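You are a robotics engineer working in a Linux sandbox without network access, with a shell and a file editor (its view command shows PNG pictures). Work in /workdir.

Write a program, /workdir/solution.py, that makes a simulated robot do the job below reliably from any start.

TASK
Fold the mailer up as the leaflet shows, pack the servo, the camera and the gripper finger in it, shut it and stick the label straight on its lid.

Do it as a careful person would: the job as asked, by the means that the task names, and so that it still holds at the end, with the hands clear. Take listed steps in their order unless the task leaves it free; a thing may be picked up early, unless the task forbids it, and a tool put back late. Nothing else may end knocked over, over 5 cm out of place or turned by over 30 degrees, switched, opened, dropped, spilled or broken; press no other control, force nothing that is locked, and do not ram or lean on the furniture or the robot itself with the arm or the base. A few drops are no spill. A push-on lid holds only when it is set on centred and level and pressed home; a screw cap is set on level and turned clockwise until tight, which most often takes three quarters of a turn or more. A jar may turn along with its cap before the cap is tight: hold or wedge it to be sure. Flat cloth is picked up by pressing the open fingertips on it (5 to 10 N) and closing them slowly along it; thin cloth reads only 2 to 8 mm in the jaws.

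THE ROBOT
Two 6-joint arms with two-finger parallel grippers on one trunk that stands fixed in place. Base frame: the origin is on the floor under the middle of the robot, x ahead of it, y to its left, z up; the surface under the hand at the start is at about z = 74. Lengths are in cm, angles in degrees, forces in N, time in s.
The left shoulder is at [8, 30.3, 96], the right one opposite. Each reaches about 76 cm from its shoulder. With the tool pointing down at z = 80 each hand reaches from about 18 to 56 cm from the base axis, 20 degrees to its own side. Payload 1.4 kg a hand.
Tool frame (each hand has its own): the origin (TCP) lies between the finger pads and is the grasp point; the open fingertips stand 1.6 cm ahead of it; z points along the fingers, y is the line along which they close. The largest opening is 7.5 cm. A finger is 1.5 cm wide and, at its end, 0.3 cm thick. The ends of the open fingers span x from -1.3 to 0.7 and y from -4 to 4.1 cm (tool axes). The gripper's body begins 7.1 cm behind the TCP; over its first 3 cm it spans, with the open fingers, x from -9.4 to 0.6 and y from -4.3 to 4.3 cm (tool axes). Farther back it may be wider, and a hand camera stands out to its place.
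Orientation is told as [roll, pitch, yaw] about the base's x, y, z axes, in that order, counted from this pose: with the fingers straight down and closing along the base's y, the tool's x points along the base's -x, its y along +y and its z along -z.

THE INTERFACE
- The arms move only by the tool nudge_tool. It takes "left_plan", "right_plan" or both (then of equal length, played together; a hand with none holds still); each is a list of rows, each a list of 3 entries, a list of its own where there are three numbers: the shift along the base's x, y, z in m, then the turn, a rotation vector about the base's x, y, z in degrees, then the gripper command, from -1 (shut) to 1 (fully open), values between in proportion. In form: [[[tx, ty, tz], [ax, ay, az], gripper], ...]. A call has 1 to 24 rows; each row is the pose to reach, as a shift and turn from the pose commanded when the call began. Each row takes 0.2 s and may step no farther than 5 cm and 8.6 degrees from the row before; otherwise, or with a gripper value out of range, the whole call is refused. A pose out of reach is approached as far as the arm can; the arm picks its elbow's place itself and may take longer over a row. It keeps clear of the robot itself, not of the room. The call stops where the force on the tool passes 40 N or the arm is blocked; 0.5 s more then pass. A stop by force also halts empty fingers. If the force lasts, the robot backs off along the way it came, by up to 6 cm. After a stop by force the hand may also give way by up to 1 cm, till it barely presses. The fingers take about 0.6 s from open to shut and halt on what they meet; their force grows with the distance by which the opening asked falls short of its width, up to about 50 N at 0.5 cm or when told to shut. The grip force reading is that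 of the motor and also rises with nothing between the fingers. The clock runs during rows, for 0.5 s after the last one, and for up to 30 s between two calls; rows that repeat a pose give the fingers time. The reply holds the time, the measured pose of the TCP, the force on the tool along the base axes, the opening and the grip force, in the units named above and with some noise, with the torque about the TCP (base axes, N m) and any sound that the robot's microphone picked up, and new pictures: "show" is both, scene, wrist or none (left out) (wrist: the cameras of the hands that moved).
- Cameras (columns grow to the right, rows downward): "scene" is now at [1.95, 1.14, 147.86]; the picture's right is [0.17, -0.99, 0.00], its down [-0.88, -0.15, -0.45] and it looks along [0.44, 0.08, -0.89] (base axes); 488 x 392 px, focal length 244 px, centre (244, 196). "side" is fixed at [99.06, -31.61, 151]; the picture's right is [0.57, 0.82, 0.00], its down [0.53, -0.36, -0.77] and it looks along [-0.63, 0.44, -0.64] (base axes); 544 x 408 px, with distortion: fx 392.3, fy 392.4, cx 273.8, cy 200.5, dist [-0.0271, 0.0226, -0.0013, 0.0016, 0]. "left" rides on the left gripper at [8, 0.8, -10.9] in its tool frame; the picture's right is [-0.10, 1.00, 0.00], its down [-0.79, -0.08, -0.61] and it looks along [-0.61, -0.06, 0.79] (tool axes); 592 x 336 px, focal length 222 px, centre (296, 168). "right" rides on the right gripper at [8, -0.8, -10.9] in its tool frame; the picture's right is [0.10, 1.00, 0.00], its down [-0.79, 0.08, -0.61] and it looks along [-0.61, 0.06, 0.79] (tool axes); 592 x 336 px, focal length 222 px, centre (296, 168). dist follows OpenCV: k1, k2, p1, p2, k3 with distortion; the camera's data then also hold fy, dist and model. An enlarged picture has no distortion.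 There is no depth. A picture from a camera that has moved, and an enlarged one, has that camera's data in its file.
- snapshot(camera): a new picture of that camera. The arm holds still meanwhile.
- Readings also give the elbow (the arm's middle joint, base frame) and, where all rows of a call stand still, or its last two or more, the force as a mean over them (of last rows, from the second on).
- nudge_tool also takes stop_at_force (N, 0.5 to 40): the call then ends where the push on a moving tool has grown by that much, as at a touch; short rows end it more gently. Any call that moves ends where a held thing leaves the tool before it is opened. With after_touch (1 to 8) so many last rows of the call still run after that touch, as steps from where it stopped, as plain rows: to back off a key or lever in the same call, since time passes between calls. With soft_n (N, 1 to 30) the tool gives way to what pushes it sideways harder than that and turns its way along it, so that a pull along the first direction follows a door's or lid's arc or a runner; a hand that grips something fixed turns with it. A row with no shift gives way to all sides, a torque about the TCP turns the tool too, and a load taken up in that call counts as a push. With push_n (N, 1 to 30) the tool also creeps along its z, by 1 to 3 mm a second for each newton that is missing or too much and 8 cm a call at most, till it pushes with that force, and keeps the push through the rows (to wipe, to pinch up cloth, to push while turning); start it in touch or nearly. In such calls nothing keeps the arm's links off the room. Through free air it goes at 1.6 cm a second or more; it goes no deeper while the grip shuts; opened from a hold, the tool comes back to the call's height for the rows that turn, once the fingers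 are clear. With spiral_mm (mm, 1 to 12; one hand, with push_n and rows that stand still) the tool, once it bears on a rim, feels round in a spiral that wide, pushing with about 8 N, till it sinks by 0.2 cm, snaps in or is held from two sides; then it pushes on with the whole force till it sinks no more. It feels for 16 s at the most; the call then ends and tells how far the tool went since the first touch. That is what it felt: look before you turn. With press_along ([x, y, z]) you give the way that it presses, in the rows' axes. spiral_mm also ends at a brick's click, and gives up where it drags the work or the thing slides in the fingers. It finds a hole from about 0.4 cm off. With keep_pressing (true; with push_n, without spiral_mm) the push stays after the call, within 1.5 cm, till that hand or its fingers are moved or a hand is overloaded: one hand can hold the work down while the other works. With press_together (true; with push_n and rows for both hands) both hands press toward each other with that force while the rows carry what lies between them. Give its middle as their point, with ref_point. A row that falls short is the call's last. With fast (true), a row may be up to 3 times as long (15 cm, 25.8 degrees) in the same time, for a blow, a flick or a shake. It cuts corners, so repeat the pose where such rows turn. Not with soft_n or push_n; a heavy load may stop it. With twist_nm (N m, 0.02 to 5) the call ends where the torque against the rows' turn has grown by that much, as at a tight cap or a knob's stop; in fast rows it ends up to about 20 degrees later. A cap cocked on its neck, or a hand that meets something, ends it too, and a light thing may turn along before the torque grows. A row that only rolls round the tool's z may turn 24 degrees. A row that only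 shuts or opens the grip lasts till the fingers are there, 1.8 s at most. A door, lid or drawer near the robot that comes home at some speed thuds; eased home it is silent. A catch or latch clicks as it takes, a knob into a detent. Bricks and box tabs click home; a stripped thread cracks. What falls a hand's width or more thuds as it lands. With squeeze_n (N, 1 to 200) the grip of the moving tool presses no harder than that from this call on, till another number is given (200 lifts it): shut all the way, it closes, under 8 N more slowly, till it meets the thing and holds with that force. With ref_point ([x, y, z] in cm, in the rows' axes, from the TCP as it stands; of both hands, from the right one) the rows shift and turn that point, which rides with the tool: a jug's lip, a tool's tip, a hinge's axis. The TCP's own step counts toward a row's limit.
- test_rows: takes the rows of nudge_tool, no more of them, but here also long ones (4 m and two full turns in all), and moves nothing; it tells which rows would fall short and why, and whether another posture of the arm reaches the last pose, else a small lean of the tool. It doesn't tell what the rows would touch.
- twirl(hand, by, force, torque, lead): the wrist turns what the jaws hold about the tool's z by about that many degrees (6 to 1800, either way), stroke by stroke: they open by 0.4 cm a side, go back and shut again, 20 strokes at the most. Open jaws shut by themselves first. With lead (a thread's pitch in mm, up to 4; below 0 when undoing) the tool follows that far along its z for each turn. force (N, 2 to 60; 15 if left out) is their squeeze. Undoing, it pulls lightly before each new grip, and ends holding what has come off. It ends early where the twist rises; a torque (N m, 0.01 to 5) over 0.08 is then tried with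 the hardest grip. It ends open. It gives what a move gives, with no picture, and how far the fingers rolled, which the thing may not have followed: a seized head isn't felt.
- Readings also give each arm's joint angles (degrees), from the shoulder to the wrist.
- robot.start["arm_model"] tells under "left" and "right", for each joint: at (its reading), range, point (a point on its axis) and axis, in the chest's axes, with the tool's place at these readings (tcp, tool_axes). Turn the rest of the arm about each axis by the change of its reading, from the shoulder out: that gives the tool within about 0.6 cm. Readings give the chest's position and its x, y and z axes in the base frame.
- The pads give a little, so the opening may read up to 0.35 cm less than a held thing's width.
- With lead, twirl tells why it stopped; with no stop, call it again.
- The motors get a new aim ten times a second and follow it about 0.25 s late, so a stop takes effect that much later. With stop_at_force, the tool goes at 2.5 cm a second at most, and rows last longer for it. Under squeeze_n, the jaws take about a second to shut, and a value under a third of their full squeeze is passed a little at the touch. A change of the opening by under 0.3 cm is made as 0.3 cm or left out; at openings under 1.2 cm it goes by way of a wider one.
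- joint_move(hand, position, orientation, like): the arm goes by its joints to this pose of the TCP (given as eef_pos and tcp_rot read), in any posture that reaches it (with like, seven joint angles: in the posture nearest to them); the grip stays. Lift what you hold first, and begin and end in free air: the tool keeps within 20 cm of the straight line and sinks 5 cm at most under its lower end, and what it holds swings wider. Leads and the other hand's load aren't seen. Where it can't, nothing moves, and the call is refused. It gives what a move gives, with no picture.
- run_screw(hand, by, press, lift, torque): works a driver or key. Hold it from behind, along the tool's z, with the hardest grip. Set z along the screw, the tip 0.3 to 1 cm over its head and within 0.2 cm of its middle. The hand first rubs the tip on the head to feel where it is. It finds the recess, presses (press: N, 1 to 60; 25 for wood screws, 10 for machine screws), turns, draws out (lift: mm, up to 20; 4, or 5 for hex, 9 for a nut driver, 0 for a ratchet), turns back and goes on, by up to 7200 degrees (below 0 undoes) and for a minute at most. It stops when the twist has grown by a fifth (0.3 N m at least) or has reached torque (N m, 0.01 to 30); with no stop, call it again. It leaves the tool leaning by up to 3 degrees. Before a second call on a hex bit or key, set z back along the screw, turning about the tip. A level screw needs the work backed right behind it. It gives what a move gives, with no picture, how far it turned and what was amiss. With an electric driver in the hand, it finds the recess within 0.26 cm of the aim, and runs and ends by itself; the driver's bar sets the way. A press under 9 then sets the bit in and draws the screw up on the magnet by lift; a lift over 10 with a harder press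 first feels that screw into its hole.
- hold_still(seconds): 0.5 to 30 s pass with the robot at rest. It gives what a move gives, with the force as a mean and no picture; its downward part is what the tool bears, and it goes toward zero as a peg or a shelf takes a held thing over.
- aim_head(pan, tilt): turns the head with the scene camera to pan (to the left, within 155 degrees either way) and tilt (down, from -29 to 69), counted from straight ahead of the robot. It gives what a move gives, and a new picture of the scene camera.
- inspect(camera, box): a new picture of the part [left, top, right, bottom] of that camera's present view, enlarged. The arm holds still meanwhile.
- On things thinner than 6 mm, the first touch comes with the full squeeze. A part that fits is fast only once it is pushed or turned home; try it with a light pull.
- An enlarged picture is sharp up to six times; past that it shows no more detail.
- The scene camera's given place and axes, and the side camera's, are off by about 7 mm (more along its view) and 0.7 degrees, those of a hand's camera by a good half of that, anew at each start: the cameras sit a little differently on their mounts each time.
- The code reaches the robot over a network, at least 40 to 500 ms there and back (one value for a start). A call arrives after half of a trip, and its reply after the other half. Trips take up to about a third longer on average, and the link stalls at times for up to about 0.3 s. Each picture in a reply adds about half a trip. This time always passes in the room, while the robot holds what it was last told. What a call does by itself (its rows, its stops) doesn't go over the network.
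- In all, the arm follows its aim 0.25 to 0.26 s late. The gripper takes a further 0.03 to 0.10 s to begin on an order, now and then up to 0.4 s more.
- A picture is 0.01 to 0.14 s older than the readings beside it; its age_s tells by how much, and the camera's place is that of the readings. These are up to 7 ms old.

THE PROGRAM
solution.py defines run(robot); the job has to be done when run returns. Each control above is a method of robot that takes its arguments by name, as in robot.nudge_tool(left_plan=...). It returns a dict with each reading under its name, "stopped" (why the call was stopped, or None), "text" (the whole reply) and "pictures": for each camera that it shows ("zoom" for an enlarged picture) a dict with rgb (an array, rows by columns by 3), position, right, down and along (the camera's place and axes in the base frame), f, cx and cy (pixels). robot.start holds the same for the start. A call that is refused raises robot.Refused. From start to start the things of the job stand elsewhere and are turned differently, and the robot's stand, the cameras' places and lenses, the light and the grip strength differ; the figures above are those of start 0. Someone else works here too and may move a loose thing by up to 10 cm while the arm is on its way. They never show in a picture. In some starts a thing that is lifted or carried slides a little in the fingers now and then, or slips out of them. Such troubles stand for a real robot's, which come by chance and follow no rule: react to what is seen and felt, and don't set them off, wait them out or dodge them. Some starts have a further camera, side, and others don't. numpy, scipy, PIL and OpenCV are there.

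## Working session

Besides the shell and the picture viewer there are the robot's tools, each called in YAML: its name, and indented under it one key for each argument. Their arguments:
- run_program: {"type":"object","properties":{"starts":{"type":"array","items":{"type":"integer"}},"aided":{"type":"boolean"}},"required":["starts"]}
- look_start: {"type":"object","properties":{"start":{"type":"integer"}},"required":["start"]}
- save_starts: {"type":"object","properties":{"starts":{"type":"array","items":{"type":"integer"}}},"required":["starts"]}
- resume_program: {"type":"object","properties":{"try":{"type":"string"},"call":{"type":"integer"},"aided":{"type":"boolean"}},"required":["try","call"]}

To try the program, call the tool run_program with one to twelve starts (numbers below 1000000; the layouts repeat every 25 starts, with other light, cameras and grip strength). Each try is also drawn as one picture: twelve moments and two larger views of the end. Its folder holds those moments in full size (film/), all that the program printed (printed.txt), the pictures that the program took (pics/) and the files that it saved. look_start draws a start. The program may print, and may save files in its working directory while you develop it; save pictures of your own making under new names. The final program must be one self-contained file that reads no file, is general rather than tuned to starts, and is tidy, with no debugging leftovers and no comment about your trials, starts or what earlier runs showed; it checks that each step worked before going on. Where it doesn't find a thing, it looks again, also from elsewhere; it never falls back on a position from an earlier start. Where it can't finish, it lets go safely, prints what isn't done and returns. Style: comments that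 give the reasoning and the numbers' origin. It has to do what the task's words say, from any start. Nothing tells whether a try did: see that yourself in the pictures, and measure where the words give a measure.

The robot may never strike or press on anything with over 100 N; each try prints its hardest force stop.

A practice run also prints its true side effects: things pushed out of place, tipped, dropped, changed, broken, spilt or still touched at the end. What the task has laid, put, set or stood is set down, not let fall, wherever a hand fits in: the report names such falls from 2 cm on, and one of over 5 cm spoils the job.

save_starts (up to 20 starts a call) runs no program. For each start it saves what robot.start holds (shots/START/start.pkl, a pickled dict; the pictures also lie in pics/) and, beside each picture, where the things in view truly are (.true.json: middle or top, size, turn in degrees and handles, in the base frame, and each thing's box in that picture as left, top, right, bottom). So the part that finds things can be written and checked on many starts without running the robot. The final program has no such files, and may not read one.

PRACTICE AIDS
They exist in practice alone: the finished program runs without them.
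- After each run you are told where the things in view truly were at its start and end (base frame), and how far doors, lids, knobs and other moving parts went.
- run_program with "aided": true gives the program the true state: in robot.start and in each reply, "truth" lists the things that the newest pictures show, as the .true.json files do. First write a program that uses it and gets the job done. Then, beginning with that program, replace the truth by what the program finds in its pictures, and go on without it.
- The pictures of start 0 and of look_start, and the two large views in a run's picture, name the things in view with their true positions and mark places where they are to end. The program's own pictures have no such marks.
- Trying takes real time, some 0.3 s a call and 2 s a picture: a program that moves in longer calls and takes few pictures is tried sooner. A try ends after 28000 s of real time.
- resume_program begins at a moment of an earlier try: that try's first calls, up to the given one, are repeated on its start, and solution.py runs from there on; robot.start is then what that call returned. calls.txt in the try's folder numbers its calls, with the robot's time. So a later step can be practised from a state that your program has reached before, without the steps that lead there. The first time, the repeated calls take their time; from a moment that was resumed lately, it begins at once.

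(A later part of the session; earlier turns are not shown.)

```bash
cd /workdir; cat src/p2.py; cat src/collect.py
```

```text
# ---------------------------------------------------------------- the mailer's shape

CARD = 0.28    # its thickness


def cut_panels():
    """name: (parent, a point on the crease, the crease's axis, outline), measured on the blank."""
    def box(u0, u1, v0, v1):
        return [(u0, v0), (u1, v0), (u1, v1), (u0, v1)]

    def mirrored(half):
        return half + [(-u, v) for u, v in half[::-1]]

    panels = {
        'floor': (None, None, None, box(-9.83, 9.83, -6.15, 6.15)),
        'front': ('floor', (0, -6.15), (-1, 0),
                  mirrored([(9.49, -6.15), (9.49, -12.97), (1.1, -12.97), (0.78, -12.2), (0.1, -11.87)])),
        'back': ('floor', (0, 6.15), (1, 0), box(-9.49, 9.49, 6.15, 12.95)),
        'lid': ('back', (0, 12.95), (1, 0), box(-8.72, 8.72, 12.95, 24.89)),
        'flap': ('lid', (0, 24.89), (1, 0),
                 mirrored([(8.22, 24.89), (8.22, 28.8), (7.92, 29.93), (7.1, 30.75), (6, 31.05)]))}
    ear = [(9.49, 6.45), (14.9, 6.45), (15.28, 6.85), (15.28, 11.17), (12.75, 12.52), (9.49, 12.78)]
    wing = [(8.72, 13.2), (10, 13.45), (11.3, 14.15), (12.4, 15.05), (13.6, 16.6), (14.6, 18.2),
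            (14.6, 22.15), (8.72, 24.2)]
    inner = [(17.31, 5.9), (24, 5.55), (24, 4.4), (24.25, 4.2), (24.25, 2.2), (24, 2)]
    for hand, s in SIDE.items():
        for name, parent, crease, outline in (
                ('front ear', 'front', 9.49, [(u, -v) for u, v in ear]),
                ('back ear', 'back', 9.49, ear),
                ('wing', 'lid', 8.72, wing),
                ('wall', 'floor', 9.83, box(9.83, 16.64, -6.28, 6.28)),
                ('rim', f'{hand} wall', 16.64, box(16.64, 17.31, -5.9, 5.9)),
                ('inner', f'{hand} rim', 17.31, inner + [(u, -v) for u, v in inner[::-1]])):
            panels[f'{hand} {name}'] = parent, (s * crease, 0), (0, -s), [(s * u, v) for u, v in outline]
    return panels


PANELS = cut_panels()
OUTLINES = [np.array(panel[3], float) for panel in PANELS.values()]


def folded(M, folds):
    """The frames of all panels, for a floor at M and creases bent by `folds`."""
    frames = {}
    for name, (parent, point, axis, _) in PANELS.items():
        frames[name] = M if parent is None else frames[parent]
        if folds.get(name):
            frames[name] = frames[name] @ about(vec(*point, CARD / 2), vec(*axis, 0), folds[name])
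    return np.array(list(frames.values()))


def along_edges(outlines, spacing=0.6):
    """Points along the outlines' longer edges: the outline's number, the point, the edge's way."""
    found = []
    for i, outline in enumerate(outlines):
        for a, b in zip(outline, np.roll(outline, -1, 0)):
            length = norm(b - a)
            if length > 0.9:
                found += [(i, *(a + s * unit(b - a)), 0, *unit(b - a), 0)
                          for s in np.linspace(0.3, length - 0.3, int(length / spacing))]
    found = np.array(found)
    return found[:, 0].astype(int), found[:, 1:4], found[:, 4:]


EDGE_PANEL, EDGE_POINT, EDGE_WAY = along_edges(OUTLINES)


def carried(frames, panel, points):
    return np.einsum('nij,nj->ni', frames[panel, :3, :3], points) + frames[panel, :3, 3]


def raised(outline, z):
    return np.c_[outline, np.full(len(outline), z)]


def paint(image, corners, value=1):
    """Fills a polygon whose corners are given in pixels from the picture's corner."""
    cv2.fillPoly(image, [np.round(np.clip(corners - 0.5, -4000, 4000) * 16).astype(np.int32)], value, shift=4)


# ---------------------------------------------------------------- pictures

class View:
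    """A picture, with colours evened out by the green table top, and its camera's pose."""

    def __init__(self, picture):
        self.given = pose(picture['position'], np.c_[picture['right'], picture['down'], picture['along']])
        self.T, self.f, self.centre = self.given, picture['f'], vec(picture['cx'], picture['cy'])
        rgb = cv2.GaussianBlur(picture['rgb'].astype(np.float32), (0, 0), 0.7) + 4
        red, blue = rgb[..., 0] / rgb[..., 1], rgb[..., 2] / rgb[..., 1]
        top = (red < 0.92) & (red > 0.72) & (blue < 0.97) & (blue > 0.76) & (rgb[..., 1] > 50)
        # In neutral light the top has 0.83 of its green in red and 0.86 in blue; card 1.2 and 0.75.
        known = top.mean() > 0.02
        self.red = red * (0.83 / np.median(red[top]) if known else 1)
        self.blue = blue * (0.86 / np.median(blue[top]) if known else 1)
        self.light = rgb[..., 1] / (np.median(rgb[..., 1][top]) if known else 130)

    def project(self, points, T=None):
        seen = apply(inv(self.T if T is None else T), points)
        return seen[..., :2] / np.maximum(seen[..., 2:], 1) * self.f + self.centre

    def sample(self, image, pixels, order=1):
        return map_coordinates(image, [pixels[..., 1] - 0.5, pixels[..., 0] - 0.5], order=order, cval=np.nan)

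    def colours(self, pixels):
        """Masks by colour; bounds lie midway between the colours, grey being (1, 1)."""
        red, blue, light = (self.sample(c, pixels) for c in (self.red, self.blue, self.light))
        grey = (np.abs(red - 1.02) < 0.1) & (blue > 0.9)
        return {'seen': ~np.isnan(red),
                'table': (red < 0.92) & (red > 0.7) & (blue < 0.98) & (light > 0.3),
                'card': (red > 1.1) & (red < 1.55) & (blue < 0.88) & (blue > 0.55) & (light > 0.15),
                'yellow': (red > 1) & (red < 1.45) & (blue < 0.55) & (light > 0.5),
                'orange': (red > 1.55) & (light > 0.25),
                'silver': grey & (light > 0.6),
                'white': grey & (light > 1.05),
                'dark': light < 0.55}

    def from_above(self, chart):
        return self.colours(self.project(chart.points()))

    def card_edges(self, frames, reach):
        """Where the mailer's outline passes from card to table, within `reach` pixels.

        Gives the panel and the point on it, the pixel found and the outline's normal there.
        """
        shape = np.zeros(self.red.shape, np.uint8)
        for T, outline in zip(frames, OUTLINES):
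            for z in (0, CARD):
                paint(shape, self.project(apply(T, raised(outline, z))))
        shape = shape.astype(np.float32)
        low, high, ahead = (self.project(carried(frames, EDGE_PANEL, EDGE_POINT + d))
                            for d in (0, CARD * Z, 0.05 * EDGE_WAY))
        normal = (ahead - low)[:, ::-1] * [-1, 1]
        normal /= np.linalg.norm(normal, axis=1)[:, None] + 1e-9
        mid = (low + high) / 2
        margin = 3 + np.abs(((high - low) * normal).sum(1))[:, None] / 2
        normal[self.sample(shape, mid + margin * normal) > 0.5] *= -1
        upper = ((high - low) * normal).sum(1) > 0
        pixel = np.where(upper[:, None], high, low)
        outer = (self.sample(shape, pixel - 3 * normal) > 0.5)
        for d in (2, 3.5, 5):
            outer &= self.sample(shape, pixel + d * normal) < 0.5
        which = np.flatnonzero(outer)
        steps = np.arange(-reach - 3, reach + 3.01, 0.5)
        line = pixel[which, None] + steps[:, None] * normal[which, None]
        colour = self.colours(line)
        # A crossing has card 3 px on its inner side and table 3 px on its outer side.
        crossing = colour['card'][:, :-12] & colour['table'][:, 12:]
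        green = 1 / (1 + self.sample(self.red, line))
        found, offset = [], []
        for i in np.flatnonzero(crossing.any(1)):
            ks = np.flatnonzero(crossing[i])
            run = min(np.split(ks, np.flatnonzero(np.diff(ks) > 1) + 1), key=lambda r: abs(steps[r + 6].mean()))
            k = run[len(run) // 2]
            ramp = green[i, k:k + 13]
            found.append(which[i])
            offset.append(steps[k] + 0.5 * (np.clip((ramp[-1] - ramp) / (ramp[-1] - ramp[0]), 0, 1).sum() - 0.5))
        point = EDGE_POINT[found] + CARD * Z * upper[found, None]
        return EDGE_PANEL[found], point, pixel[found] + np.array(offset)[:, None] * normal[found], normal[found]

    def edge_errors(self, edges, frames, T=None):
        panel, point, pixel, normal = edges
        return ((self.project(carried(frames, panel, point), T) - pixel) * normal).sum(1)


class Chart:
    """A level grid in the base frame; its columns run along x and its rows along y."""

    def __init__(self, low, high, cell, z=TABLE):
        self.low, self.cell, self.z = np.array(low, float), cell, z
        self.shape = tuple(np.round((np.array(high) - self.low) / cell).astype(int)[::-1])

    def points(self):
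        rows, columns = np.indices(self.shape)
        return np.dstack([*np.moveaxis(self.point(np.dstack([columns, rows]) + 0.5), 2, 0),
                          np.full(self.shape, self.z)])

    def point(self, pixel):
        return self.low + np.array(pixel) * self.cell

    def pixel(self, point):
        return (np.array(point)[..., :2] - self.low) / self.cell

    def at(self, image, point):
        pixel = np.clip(self.pixel(point).astype(int), 0, np.array(self.shape[::-1]) - 1)
        return image[pixel[..., 1], pixel[..., 0]]


def stamp(outlines, yaw, cell, half, smear=(0, 0)):
    """Outlines turned by yaw, drawn about the middle of a square of 2 * half + 1 cells."""
    image = np.zeros((2 * half + 1,) * 2, np.uint8)
    for share in np.linspace(0, 1, 1 + int(norm(smear) / cell)):
        for outline in outlines:
            paint(image, (np.array(outline) @ turn(Z, yaw)[:2, :2].T + share * np.array(smear)) / cell + half + 0.5)
    return image.astype(np.float32)


def grown(image, cells):
    return cv2.dilate(image, cv2.getStructuringElement(cv2.MORPH_ELLIPSE, (2 * cells + 1,) * 2))


def overlap(mask, template):
    """At each cell, the share of the template that falls on the mask when centred there."""
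    return cv2.filter2D(mask.astype(np.float32), -1, template / template.sum(), borderType=cv2.BORDER_CONSTANT)


def best_match(chart, yaws, score_at):
    """The best score over all cells and yaws, and the frame that has it."""
    best = -np.inf, None
    for yaw in yaws:
        _, score, _, cell = cv2.minMaxLoc(score_at(yaw))
        if score > best[0]:
            best = score, flat(*chart.point(np.array(cell) + 0.5), yaw)
    return best


def spot_blank(view):
    """The flat blank to about a centimetre: card inside its outline, table around it."""
    chart = Chart((-5, -65), (105, 65), 0.7)
    colour = view.from_above(chart)

    def score_at(yaw):
        inside = stamp(OUTLINES, yaw, chart.cell, 52)
        return (overlap(colour['card'], inside) - 2 * overlap(colour['table'], inside)
                + overlap(colour['table'], grown(inside, 3) - inside))

    score, M = best_match(chart, range(0, 360, 4), score_at)
    return M if score > 1 else None


def nudged(x):
    return pose(x[:3], from_rotvec(x[3:]))


def fit_mailer(views, M, folds, loose=None, reaches=(16, 8, 4, 2.5)):
    """Fits the floor's place, and the creases in `loose` (name: how unsure), to the outline.

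    Gives the frame, all creases and the number of outline points that agree to a pixel.
    """
    loose = loose or {}
    spread = vec(3, 3, 10, *loose.values())

    def state(x):
        return flat(*(place(M) + x[:3]), M[2, 3]), {**folds, **{k: folds.get(k, 0) + d for k, d in zip(loose, x[3:])}}

    def errors(x):
        frames = folded(*state(x))
        return np.concatenate([v.edge_errors(e, frames) for v, e in zip(views, edges)] + [x / spread])

    x = np.zeros(len(spread))
    for reach in reaches:
        edges = [view.card_edges(folded(*state(x)), reach) for view in views]
        x = least_squares(errors, x, loss='cauchy', f_scale=max(0.6, reach / 4), x_scale=spread,
                          max_nfev=15).x
    return *state(x), int((np.abs(errors(x)[:-len(x)]) < 1).sum())


def fit_robot(arms, scene, shots, M):
    """Fits the joints' offsets, the cameras' mounts and the blank to pictures of the flat blank.

    shots holds (hand, joint angles, view). The spreads are the stated errors of the readings
    and mounts. Also gives, for each picture, the number of outline points that agree.
    """
    spread = vec(*[1.5, 1.5, 1.5, 3, 3, 4] * 2, *[0.4] * 18, 3, 3, 5, 0.2)
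    spread[24:30] = 0.7
    views = [scene] + [view for _, _, view in shots]

    def state(x):
        offset = dict(zip(HANDS, x[:12].reshape(2, 6)))
        mount = dict(zip(HANDS + ('scene',), map(nudged, x[12:30].reshape(3, 6))))
        cameras = [scene.given @ mount['scene']]
        cameras += [arms.correction(h, q, offset[h]) @ view.given @ mount[h] for h, q, view in shots]
        return offset, mount, flat(*(place(M) + x[30:33]), TABLE + x[33]), cameras

    def errors(x):
        _, _, blank, cameras = state(x)
        frames = folded(blank, {})
        return [v.edge_errors(e, frames, T) for v, e, T in zip(views, edges, cameras)]

    x = np.zeros(len(spread))
    for reach in (36, 24, 12, 6, 3):
        _, _, blank, cameras = state(x)
        for view, T in zip(views, cameras):
            view.T = T
        edges = [view.card_edges(folded(blank, {}), reach) for view in views]
        # A picture's points err together, so that the known spreads weigh as much as 9 of them.
        x = least_squares(lambda y: np.concatenate(errors(y) + [3 * y / spread]), x, x_scale=spread,
                          loss='soft_l1', f_scale=max(0.7, reach / 6), max_nfev=8).x
    return *state(x)[:3], [int((np.abs(e) < 2).sum()) for e in errors(x)]

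import pickle
W=flat(39,0,-90)
def run(robot):
    A=Arms(robot); out=[]
    def keep(tag,r):
        for k,p in r['pictures'].items(): out.append((tag,k,p,{h:(A.read(h),A.angles(h)) for h in HANDS},r.get('truth')))
    A.go(**{h:aim(W,[SIDE[h]*36,-14,26],lean(h,0,6,10),0) for h in HANDS},step=4.5,swing=8)
    keep('park',A.call('aim_head',pan=0,tilt=62))
    P=out[-1][2]
    def zoom(p,size,tag):
        d=np.array(p)-P['position']; z=d@P['along']; u=P['cx']+P['f']*(d@P['right'])/z; v=P['cy']+P['f']*(d@P['down'])/z; w=size/2*P['f']/z; hh=w*392/488
        keep(tag,A.call('inspect',camera='scene',box=[int(u-w),int(v-hh),int(u+w),int(v+hh)]))
    T={t['name']:t for t in out[-1][4]}
    zoom(apply(flat(*T['mailer']['centre'][:2],T['mailer']['yaw']),[0,5,0]),72,'blank')
    zoom([40,32,74],62,'items')
    if 'label' in T: zoom(T['label']['centre'],26,'label')
    for u,v,z,o,n,r in ((20,-6,16,0,0,25),(18,0,13,14,0,90),(23,6,19,-8,15,105),(15,-3,14,25,28,35),(23,0,20,-8,0,60)):
        keep('cal',A.go(**{h:aim(W,[SIDE[h]*u,v,z],lean(h,o,n,r),0) for h in HANDS},step=4.5,swing=8,hold=1,options=dict(show='wrist')))
    pickle.dump((out,{k:v for k,v in robot.start.items() if k!='pictures'}),open('data.pkl','wb'))
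    if abs(wrap(T['mailer']['yaw']+90))>60:
        M=flat(*T['mailer']['centre'][:2],T['mailer']['yaw']); c=apply(M,[0,2,0]); log=open('log.txt','w',buffering=1)
        def both(a,z,f): return {h:aim(flat(c[0],c[1],-90+a),[SIDE[h]*12,0,z],lean(h,18,25,10),0,[0,0,-f]) for h in HANDS}
        for f in (2.5,5):
            A.go(**both(30,8,0)); A.go(**both(30,1.2,0)); A.go(**both(30,0.28,f),step=0.4)
            for a in (20,10,0,-10,-20,-30):
                r=A.go(**both(a,0.28,f),step=1); print(f,a,[t for t in r['truth'] if t['name']=='mailer'],[(A.miss(h).round(1),A.force(h)) for h in HANDS],file=log)
            A.go(**both(-30,0.28,0)); A.go(**both(-30,4,0))
```

```bash
cd /workdir; cat dev/st.py
```

```text
def lift_sides(b,goal):
    gap=2; f=11
    def aim(h,u,z,F=(0,0),M=None):
        R=lean(h,out=8); return b.at([SG[h]*u,0,z],R,gap,[-SG[h]*F[0],0,F[1]],vec(0,SG[h]*np.sign(R[0,1])*gap/2,1.6),M)
    def both(pts,**k): b.go(**{h:[aim(h,*p) for p in pts] for h in HANDS},**k)
    both([(25.2,12),(25.2,1.5)]); both([(25.2,0,(0,-2.5))],step=0.35); b.show('down')
    both([(23.9,0,(2,-2.5)),(23.6,0,(f,-2))],step=0.5,dF=1.5); b.show('push')
    def arc(an,f=f):
        T=min(3.5,an/8); return 17+6.6*cos(an),6.8*sin(an),(f*cos(an)+T*sin(an),-f*sin(an)+T*cos(an))
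    both([arc(an) for an in (3,6,9,12,15,18,21)],step=0.5); b.show('arc21')
    b.M=goal; both([arc(21)],step=1,ang=2); b.show('carried')
    for a in ((24,27,30,34,38),(42,46,50),(55,60)):
        both([arc(an) for an in a],step=0.5); b.show(f'arc{a[-1]}')
    both([(21,5.6,(2,0)),(23,5),(25,6),(25,9)],step=1.); b.show('off')
def holder(b,h,u,v,f,out=25,near=0,roll=0,z=0.28):
    R=lean(h,out,near,roll)
    b.go(**{h:[b.at([u,v,9],R,0),b.at([u,v,z+1.2],R,0)]})
    b.go(**{h:[b.at([u,v,z],R,0,[0,0,-2]),b.at([u,v,z],R,0,[0,0,-f])]},step=0.5,dF=3); b.show('hold',[h])
def unhold(b,h,up=9):
    a=b.aim[h]
    b.go(**{h:[Aim(a.T,a.gap,(0,0,0),a.tip),Aim(pose([0,0,up])@a.T,a.gap,(0,0,0),a.tip)]},dF=4)
def back_ears(b):
    def aim(h,u,z,F=(0,0),gap=2,out=8):
        R=lean(h,out=out); return b.at([SG[h]*u,9,z],R,gap,[-SG[h]*F[0],0,F[1]],vec(0,SG[h]*np.sign(R[0,1])*gap/2,1.6))
    def both(pts,**k): b.go(**{h:[aim(h,*p) for p in pts] for h in HANDS},**k)
    both([(17,12),(16.6,1.5)]); both([(16.6,0,(0,-2.5))],step=0.35); b.show('down')
    both([(15.3,0,(2,-2.5)),(15.1,0,(7.5,-2))],step=0.5,dF=1.5); b.show('push')
    def arc(a): return 9.49+5.6*cos(a),5.8*sin(a),(np.interp(a,[0,15,25,40,60],[7.5,7.5,5.5,3.5,2.5]),np.interp(a,[0,6,30],[-1,0.3,0.5]))
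    for k in ((3,6,9,12,15,18,21),(25,30,35,40),(47,55,62)):
        both([arc(a) for a in k],step=0.5); b.expect(Lbe=k[-1],Rbe=k[-1]); b.show(f'arc{k[-1]}')
    both([(14.5,5,(0.5,0)),(17,4.5)],step=1.); b.expect(Lbe=28,Rbe=28); b.show('off')
    def P(a,F=0):
        return 9.49+4.3*cos(a)+0.5*sin(a),0.14+4.3*sin(a)-0.5*cos(a),(F*sin(a),F*cos(a)),0,np.interp(a,[45,110],[8,20])
    both([(16.5,4.5,(0,0),0),(16.3,1.2,(0,0),0)],step=1.5); b.show('beside')
    for k in (((14.6,1.5,(1,0.3),0),(13.3,2.4,(1.5,0.5),0),(11.8,3.6,(1.8,0.4),0),P(90,2)),(P(110,2.2),P(130,2.3),P(150,2.4)),(P(162,2.5),P(172,2.5))):
        both(k,step=1,hold=1); b.show('fold')
    both([P(a,F) for a,F in ((160,2),(140,1.3),(120,0.7),(100,0),(80,0))]+[(13,11,(0,0),0)],step=2); b.expect(Lbe=93,Rbe=93); b.show('off')
def front_wall(b,top=148):
    h='right'; u=2.2
    def E(v,z,F=(0,0),gap=2):
        R=lean(h,0,7,90); return b.at([u,v,z],R,gap,[0,*F],vec(0,-np.sign(R[1,1])*gap/2,1.6))
    def P(al,F=0,r=5.6):
        n=vec(0,sin(al),cos(al))
        return b.at(vec(np.interp(al,[60,110],[u,4.5]),-6.15-r*cos(al),0.14+r*sin(al))-0.45*n,lean(h,np.interp(al,[60,110],[0,25]),np.interp(al,[60,150],[7,3]),90),0,F*n)
    H=b.aim['left']
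    def go(pts,**k): b.go(right=pts,left=[Aim(H.T,0,H.F-0.8*a.F*vec(1,1,0)) for a in pts],**k)
    b.go(right=[E(-12,10),E(-14.2,5),E(-14.2,1.5)]); b.go(right=E(-14.2,0,(0,-2.5)),step=0.35); b.show('down')
    go([E(-13,0,(2,-2.5)),E(-12.8,0,(14,-2))],step=0.5,dF=1.5); b.show('push')
    def arc(a): return E(-6.15-6.65*cos(a),6.8*sin(a),(np.interp(a,[0,15,25,35,50],[14,14,11,8,6]),np.interp(a,[0,10,20,50],[-1,0.5,1,0.5])))
    for k in ((3,6,9,12),(15,18,21,25),(30,35,40,45,50)):
        go([arc(a) for a in k],step=0.5); b.expect(F=k[-1]); b.show(f'arc{k[-1]}')
    go([E(-12,4.5,(1,0)),E(-14,4.5)],step=1.5); b.go(right=[E(-13.6,4.5,gap=0),E(-13.5,0.7,gap=0)],step=1.5); b.expect(F=20); b.show('before',[h])
    b.go(right=[E(-12.6,0.9,(2.5,0.5),0),E(-11.7,2.5,(3,1.5),0),E(-10.4,3.8,(3,1.5),0)],step=1); b.show('lift',[h])
    for al in (65,90,115,135,top):
        b.go(right=P(al,np.interp(al,[65,135,150],[3.3,4.5,9])),step=1.5,hold=1); b.expect(F=al); b.show(f'fold{al}',[h])
    b.go(right=[P(al,F) for al,F in ((135,3),(110,1.5),(85,0),(65,0))],step=2); b.expect(F=80); b.show('up',[h])
    b.go(right=b.at([8,-10,11],lean(h,20,5,90),0)); b.show('off',[h])
def wall_hold(b,h,F0=79,f=10,goal=None):
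    s=SG[h]
    def pin(gap,r=5.3,F=0,back=0):
        R=lean(h,22,90-F0,90); return b.at(vec(s*6,-6.15-r*cos(F0),0.14+r*sin(F0))-back*R[:,2],R,gap,[0,0,-F],vec(0,0,0))
    b.go(**{h:[pin(4.5,back=6),pin(4.5)]}); b.show('astride',[h])
    b.go(**{h:pin(0)},hold=2)
    if goal is not None: b.M=goal; b.go(**{h:pin(0)},step=1,ang=2,hold=1)
    b.go(**{h:pin(0,F=f)},dF=3); b.show('hold',[h])
    def free():
        b.go(**{h:pin(0)},dF=4); b.go(**{h:pin(2.5)},hold=1); b.go(**{h:pin(2.5,back=6)}); b.show('free',[h])
    return free
def front_ear(b,h,e0,F0=79,top=168):
    s=SG[h]; name=h[0].upper()+'fe'
    W=b.M@about([0,-6.15,0.14],U,90-F0)
    def P(a,F=0,z=3.6,r=4.0,off=0.9):
        d=vec(s*cos(a),sin(a),0); n=vec(-s*sin(a),cos(a),0)
        R=lean(h,np.interp(a,[0,90,170],[32,30,20]),np.interp(a,[0,90,160],[0,-5,-10]),np.interp(a,[60,140],[90,0]))
        return b.at(vec(s*9.49,-6.15,z)+r*d-np.interp(a,[110,160],[off,off*0.9])*n,R,0,F*n,M=W)
    a=P(e0,off=2.2)
    b.go(**{h:[Aim(pose(-7*a.T[:3,2])@a.T,0),a]}); b.show('behind',[h]); last=e0
    for a in (45,90,130,top):
        b.expect(**{name:a})
        b.go(**{h:[P(x,np.interp(x,[e0,e0+15,170],[0,1.5,2.5])) for x in np.arange(a,last,-12)[::-1]]},step=2); b.show(f'ear{a}',[h]); last=a
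    b.go(**{h:[P(a,F) for a,F in ((165,2),(150,1.5),(135,1),(120,0.6),(105,0),(90,0))]},step=2); b.expect(**{name:92}); b.show('back',[h])
    a=P(90,off=1.4); b.go(**{h:[a,Aim(pose(-9*a.T[:3,2])@a.T,0)]}); b.show('off',[h])
def back_wall(b,mid=42,top=92):
    def pin(h,B,phi,gap,F=0,back=0):
        R=lean(h,0,phi-90); a=b.at(vec(SG[h]*9.45,9.5,4.3)-back*R[:,2],R,gap,tip=vec(0,0,0),M=b.M@about([0,6.15,0.14],U,B)); a.F=vec(0,0,-F); return a
    def take(h,B,phi):
        b.go(**{h:[pin(h,B,phi+8,3.5,back=5),pin(h,B,phi,3.5)]}); b.show('astride',[h])
        b.go(**{h:pin(h,B,phi,0)},hold=2); b.show('pinch',[h])
    take('right',0,90)
    b.go(right=[pin('right',B,90,0,4) for B in np.linspace(0,mid,6)[1:]],step=1.5); b.expect(B=mid); b.show('mid')
    take('left',mid,47)
    b.go(right=pin('right',mid,90,3),left=pin('left',mid,47,0,4),hold=1); b.go(right=[pin('right',mid,70,3.5,back=6),b.at([20,-3,14],lean('right',15,15),3.5)])
    b.go(left=[pin('left',B,47,0,5) for B in np.linspace(mid,top,6)[1:]],step=1.5); b.expect(B=90); b.show('up')
    b.go(left=pin('left',top,47,0,12),dF=3); b.show('hold')
def side_wall(b,h,near=30,v=-1.5):
    s=SG[h]; k=h[0].upper()
    def pin(to,ab,gap,F=(0,0),back=0):
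        r=3.9+back
        u,z=9.83+7.4*cos(to)+r*cos(ab),0.15+7.4*sin(to)+r*sin(ab)
        R=lean(h,90-ab); n=R[:,1]*np.sign(R[0,1]); R=turn(n,near)@R
        return b.at([s*u,v,z],R,gap,[-s*F[0],0,F[1]])
    b.go(**{h:[pin(0,65,5,back=7),pin(0,58,5,back=-0.8)]}); b.show('astride',[h])
    b.go(**{h:pin(0,62,0,back=-0.5)},hold=2); b.show('pinch',[h])
    for to,ab in ((20,70),(45,82),(62,92),(76,100)):
        b.go(**{h:pin(to,ab,0,(2.5*sin(to),2.5*cos(to)),-0.5)},step=1.5); b.expect(**{k+'o':to,k+'i':ab-to}); b.show(f'up{to}',[h])
    b.go(**{h:pin(48,85,0)},step=1.5); b.jaws(**{h:3}); b.go(**{h:pin(48,85,3,back=5)}); b.expect(**{k+'o':44,k+'i':38}); b.show('free',[h])
PALM=vec(0.6,0,-7.1)
def tuck(b,h,near=45,v=2.8):
    s=SG[h]; k=h[0].upper()
    def tips(I,O,F=(0,0),v=v,near=near):
        I,O=np.array(I),np.array(O); d=O-I; m=(I+O)/2
        R=lean(h,np.degrees(np.arctan2(-d[1],d[0]))); n=R[:,1]*np.sign(R[0,1]); R=turn(n,near)@R
        return b.at([s*m[0],v,m[1]],R,min(7.5,np.hypot(*d)),[-s*F[0],0,F[1]])
    def go(tag,pts,**k): b.go(**{h:[tips(*p) for p in pts]},**k); b.show(tag,[h])
    go('behind',[((19.5,16),(22,15.5),(0,0),1,35),((19.5,8),(22,7.3))])
    go('push',[((15.5,8.3),(20.5,6),(0.5,0)),((12,9.1),(17.2,5.5),(1.3,0))],step=1.5); b.expect(**{k+'o':85,k+'i':40})
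    go('push',[((9,9.4),(14.2,5.7),(2,-0.5))],step=1.5)
    go('push',[((6.8,9.2),(11.6,5.4),(2.5,-1))],step=1.5)
    for psi,O,F in ((160,(10.4,4.6),(3,-2)),(180,(10,4.2),(3,-3)),(200,(10,3.8),(3,-3)),(220,(10,3.3),(3,-3)),(240,(10,3),(2.5,-4)),(255,(10,2.8),(2,-4))):
        I=9.5+4.3*cos(psi)+0.2*sin(psi),6.9+4.3*sin(psi)-0.2*cos(psi)
        b.expect(**{k+'o':90,k+'t':(psi-90)/2,k+'i':(psi-90)/2})
        go(f'over{psi}',[(I,O,F)],step=1,hold=1)
    seat(b,h,v+(lean(h,0,near)@(PALM-TIP))[1]+0.6)
def seat(b,h,v0):
    s=SG[h]
    def P(z,gap,F,near=54): return b.at([s*9.5,v0,z],lean(h,0,near),gap,[-s*1,0,-F],PALM)
    b.go(**{h:P(7.3,1.7,10,52)},step=0.5,hold=1); b.show('palm',[h])
    b.heard=''
    for i in range(3):
        b.go(**{h:P(7.3,0,8)},hold=4,squeeze_n=7,dF=5); b.show('close',[h])
        for F in (22,30):
            b.go(**{h:P(7.1,0,F)},hold=5,dF=3); b.show(f'press{F}',[h])
            if 'click' in b.heard: break
        b.go(**{h:P(7.1,1.5,30)},hold=8); b.show('loose',[h])
        if 'click' in b.heard: break
    b.go(**{h:P(7.5,2.5,0)},dF=5,squeeze_n=200); b.show('open',[h])
def grip_wall(b,h,f=10,v=-1):
    s=SG[h]
    def pin(gap,F=0,z=4.5): return b.at([s*9.5,v,z],lean(h,0,25),gap,[0,0,-F],vec(0,0,0))
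    b.go(**{h:pin(2.5)}); b.go(**{h:pin(0)},hold=2); b.go(**{h:pin(0,f)},dF=3); b.show('grip',[h])
    def free():
        b.go(**{h:pin(0)},dF=4); b.go(**{h:pin(3)},hold=1); b.go(**{h:b.at([s*9.5,v-3,11],lean(h,0,25),3)}); b.show('free',[h])
    return free
def let_ear(b):
    h='left'; a=b.aim[h]
    b.go(left=Aim(a.T,0,(0,0,0),a.tip),dF=4); b.jaws(left=2.5,hold=1); b.show('let')
    b.go(left=[Aim(pose([0,0,6.5])@a.T,2.5),b.at([-20,-3,14],lean(h,15,25),3.5)]); b.show('away')
def lid_frame(b,phi): return b.M@about([0,6.15,6.95],U,phi)
def wing_pin(b,h,w,gap,back=0,F=0,phi=0,n=42):
    s=SG[h]; R=turn(Z,-s*w)@lean(h,n,0,90)
    a=b.at(vec(s*(8.72+4.4*cos(w)),6.15-4.4*sin(w),15.1)-back*R[:,2],R,gap,tip=vec(0,0,0),M=lid_frame(b,phi)); a.F=vec(0,0,-F); return a
def wings(b,goal,top=94,end=38):
    def both(pts,**k): b.go(**{h:[wing_pin(b,h,*p) for p in pts] for h in HANDS},**k)
    both([(0,3.5,7),(0,3.5)]); b.show('astride')
    both([(0,0)],hold=2); b.show('pinch')
    M0=b.M
    for w in (35,70,top):
        b.M=between(M0,goal,w/top)
        both([(w,0,0,1)],step=1.5); b.expect(Lw=w,Rw=w); b.show(f'wing{w}')
    for k in ((5,10,15),(20,25),(30,),(34,end)):
        both([(top,0,0,2.5,phi) for phi in k],step=1.5); b.expect(lid=k[-1]); b.show(f'lid{k[-1]}')
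def crease(phi): return vec(0,6.15-11.94*sin(phi),6.95+11.94*cos(phi))
def flap_pin(b,phi,t,gap,back=0,F=(0,0),r=3.6):
    th=phi+t; d=vec(0,-sin(th),cos(th)); dip=np.interp(th,[38,65,100],[4.5,3,1.5])
    R=turn(Z,-1.5*back)@tool(vec(-cos(dip),0,-sin(dip)),x=d)
    return b.at(crease(phi)+r*d+vec(8.3+back,0,0),R,gap,[0,F[0],-F[1]],vec(0,0,0))
def astride(b,phi,t,r=5.0,lift=0,more=0,up=0,F=(0,0),u=1):
    th=phi+t; C=crease(phi)
    A=C+r*vec(0,-sin(th),cos(th))+(0.14+more)*vec(0,cos(th),sin(th)); B=C+2.6*vec(0,sin(phi),-cos(phi))+(0.14+lift+more)*vec(0,cos(phi),sin(phi))
    d=B-A; gap=min(7.5,np.linalg.norm(d)); n=max(12,np.degrees(np.arctan2(d[2],d[1]))); R=lean('right',12,n,90)
    return b.at(A+vec(u,gap/2*cos(n),gap/2*sin(n))-up*R[:,2],R,gap,[0,F[0],-F[1]])
def backstop(b,F=0,off=0,z=4.5,u=1):
    return b.at([u,6.75+off,z],lean('left',45,-10,90),0,[0,-F,0])
def flap(b,phi=38,top=104):
    h='right'
    b.go(right=wing_pin(b,h,91,0,0,0,phi),left=wing_pin(b,'left',93,0,0,5,phi))
    b.go(right=wing_pin(b,h,90,1.5,0,0,phi),hold=1)
    b.go(right=wing_pin(b,h,90,1.5,3.3,0,phi,34)); b.show('free')
    b.go(right=b.at([16,-7,15],lean(h,25,50,20),3))
    b.go(right=b.swing(h,flap_pin(b,phi,0,3,6),[10,10,140,-50,12,105])); b.show('beside')
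    b.go(right=flap_pin(b,phi,0,3)); b.show('astride')
    b.go(right=flap_pin(b,phi,0,0),hold=2); b.show('pinch')
    b.go(right=flap_pin(b,phi,0,0,0,(0,1)),left=wing_pin(b,'left',91,0,0,0,phi))
    b.go(left=wing_pin(b,'left',90,1.5,0,0,phi),hold=1)
    b.go(left=wing_pin(b,'left',90,1.5,3.3,0,phi,34)); b.show('free')
    b.go(left=[b.at([-16,-7,14],lean('left',25,45,25),0),b.at([-15,7,12],lean('left',35,0,80),0),backstop(b,0,1.5,8,-1.5),backstop(b,0,0.8),backstop(b,0,0.1)]); b.show('behind')
    for p,t,f in ((40,22,2),(42,50,2),(42,75,2),(42,top,2),(40,75,1),(38,52,0)):
        b.go(right=flap_pin(b,p,t,0,0,(f,f/2)),left=backstop(b,f*0.8),step=1.5,hold=1,servo=0.6); b.expect(lid=p,tuck=t); b.show(f'flap{t}')
    b.go(right=flap_pin(b,37,49,2.5),left=backstop(b,0,0.3),hold=2); b.show('open')
    b.go(right=flap_pin(b,37,49,2.5,6)); b.show('free')
def shut(b):
    h='right'
    b.go(right=b.swing(h,astride(b,40,48,lift=2,up=4,u=17),[20,27,99,30,70,-61])); b.go(right=astride(b,40,48,lift=2,up=4)); b.show('over'); b.zoom('side',[0,3,8],40)
    for ph,t,r,lift,F in ((40,50,5,2,(0,0.5)),(42,65,5,1.5,(0.5,1.5)),(44,80,5,0.8,(1.5,2.5)),(46,95,5,0.3,(2.5,2.5)),(48,108,5,0,(2.5,2.5)),(51,118,4.7,0,(2,2.5)),(58,118,4.4,0,(2,3)),(64,116,4,0,(2,3)),(70,112,3.3,0,(2,3))):
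        b.go(right=astride(b,ph,t,r,lift,F=F),left=backstop(b,F[0]*0.6),step=0.7,hold=1,servo=0.6); b.expect(lid=ph,tuck=t); b.show(f'tuck{t} {ph}')
    b.zoom('side',[0,3,8],40)
    b.go(right=astride(b,70,112,3.3,more=0.8),left=backstop(b,0,0.5),hold=2); b.show('let')
    b.go(right=astride(b,70,112,3.3,more=0.8,up=4),hold=1); b.show('up')
    def top(ph,F,off=0,u=1): return b.at(crease(ph)+2*vec(0,sin(ph),-cos(ph))+vec(u,0,0.2+off),lean(h,20,10,90),0,[0,0,-F])
    b.go(right=[top(67,0,4),top(67,0,1)]); b.show('over')
    for ph,F in ((72,2),(80,4),(88,6),(90,12),(90,20)):
        b.go(right=top(ph,F),step=0.7,hold=1); b.expect(lid=ph,tuck=180-ph); b.show(f'shut{ph}')
    b.go(right=[top(90,0),top(90,0,6)],left=backstop(b,0,1.5,9,-5),dF=5); b.show('up')
```

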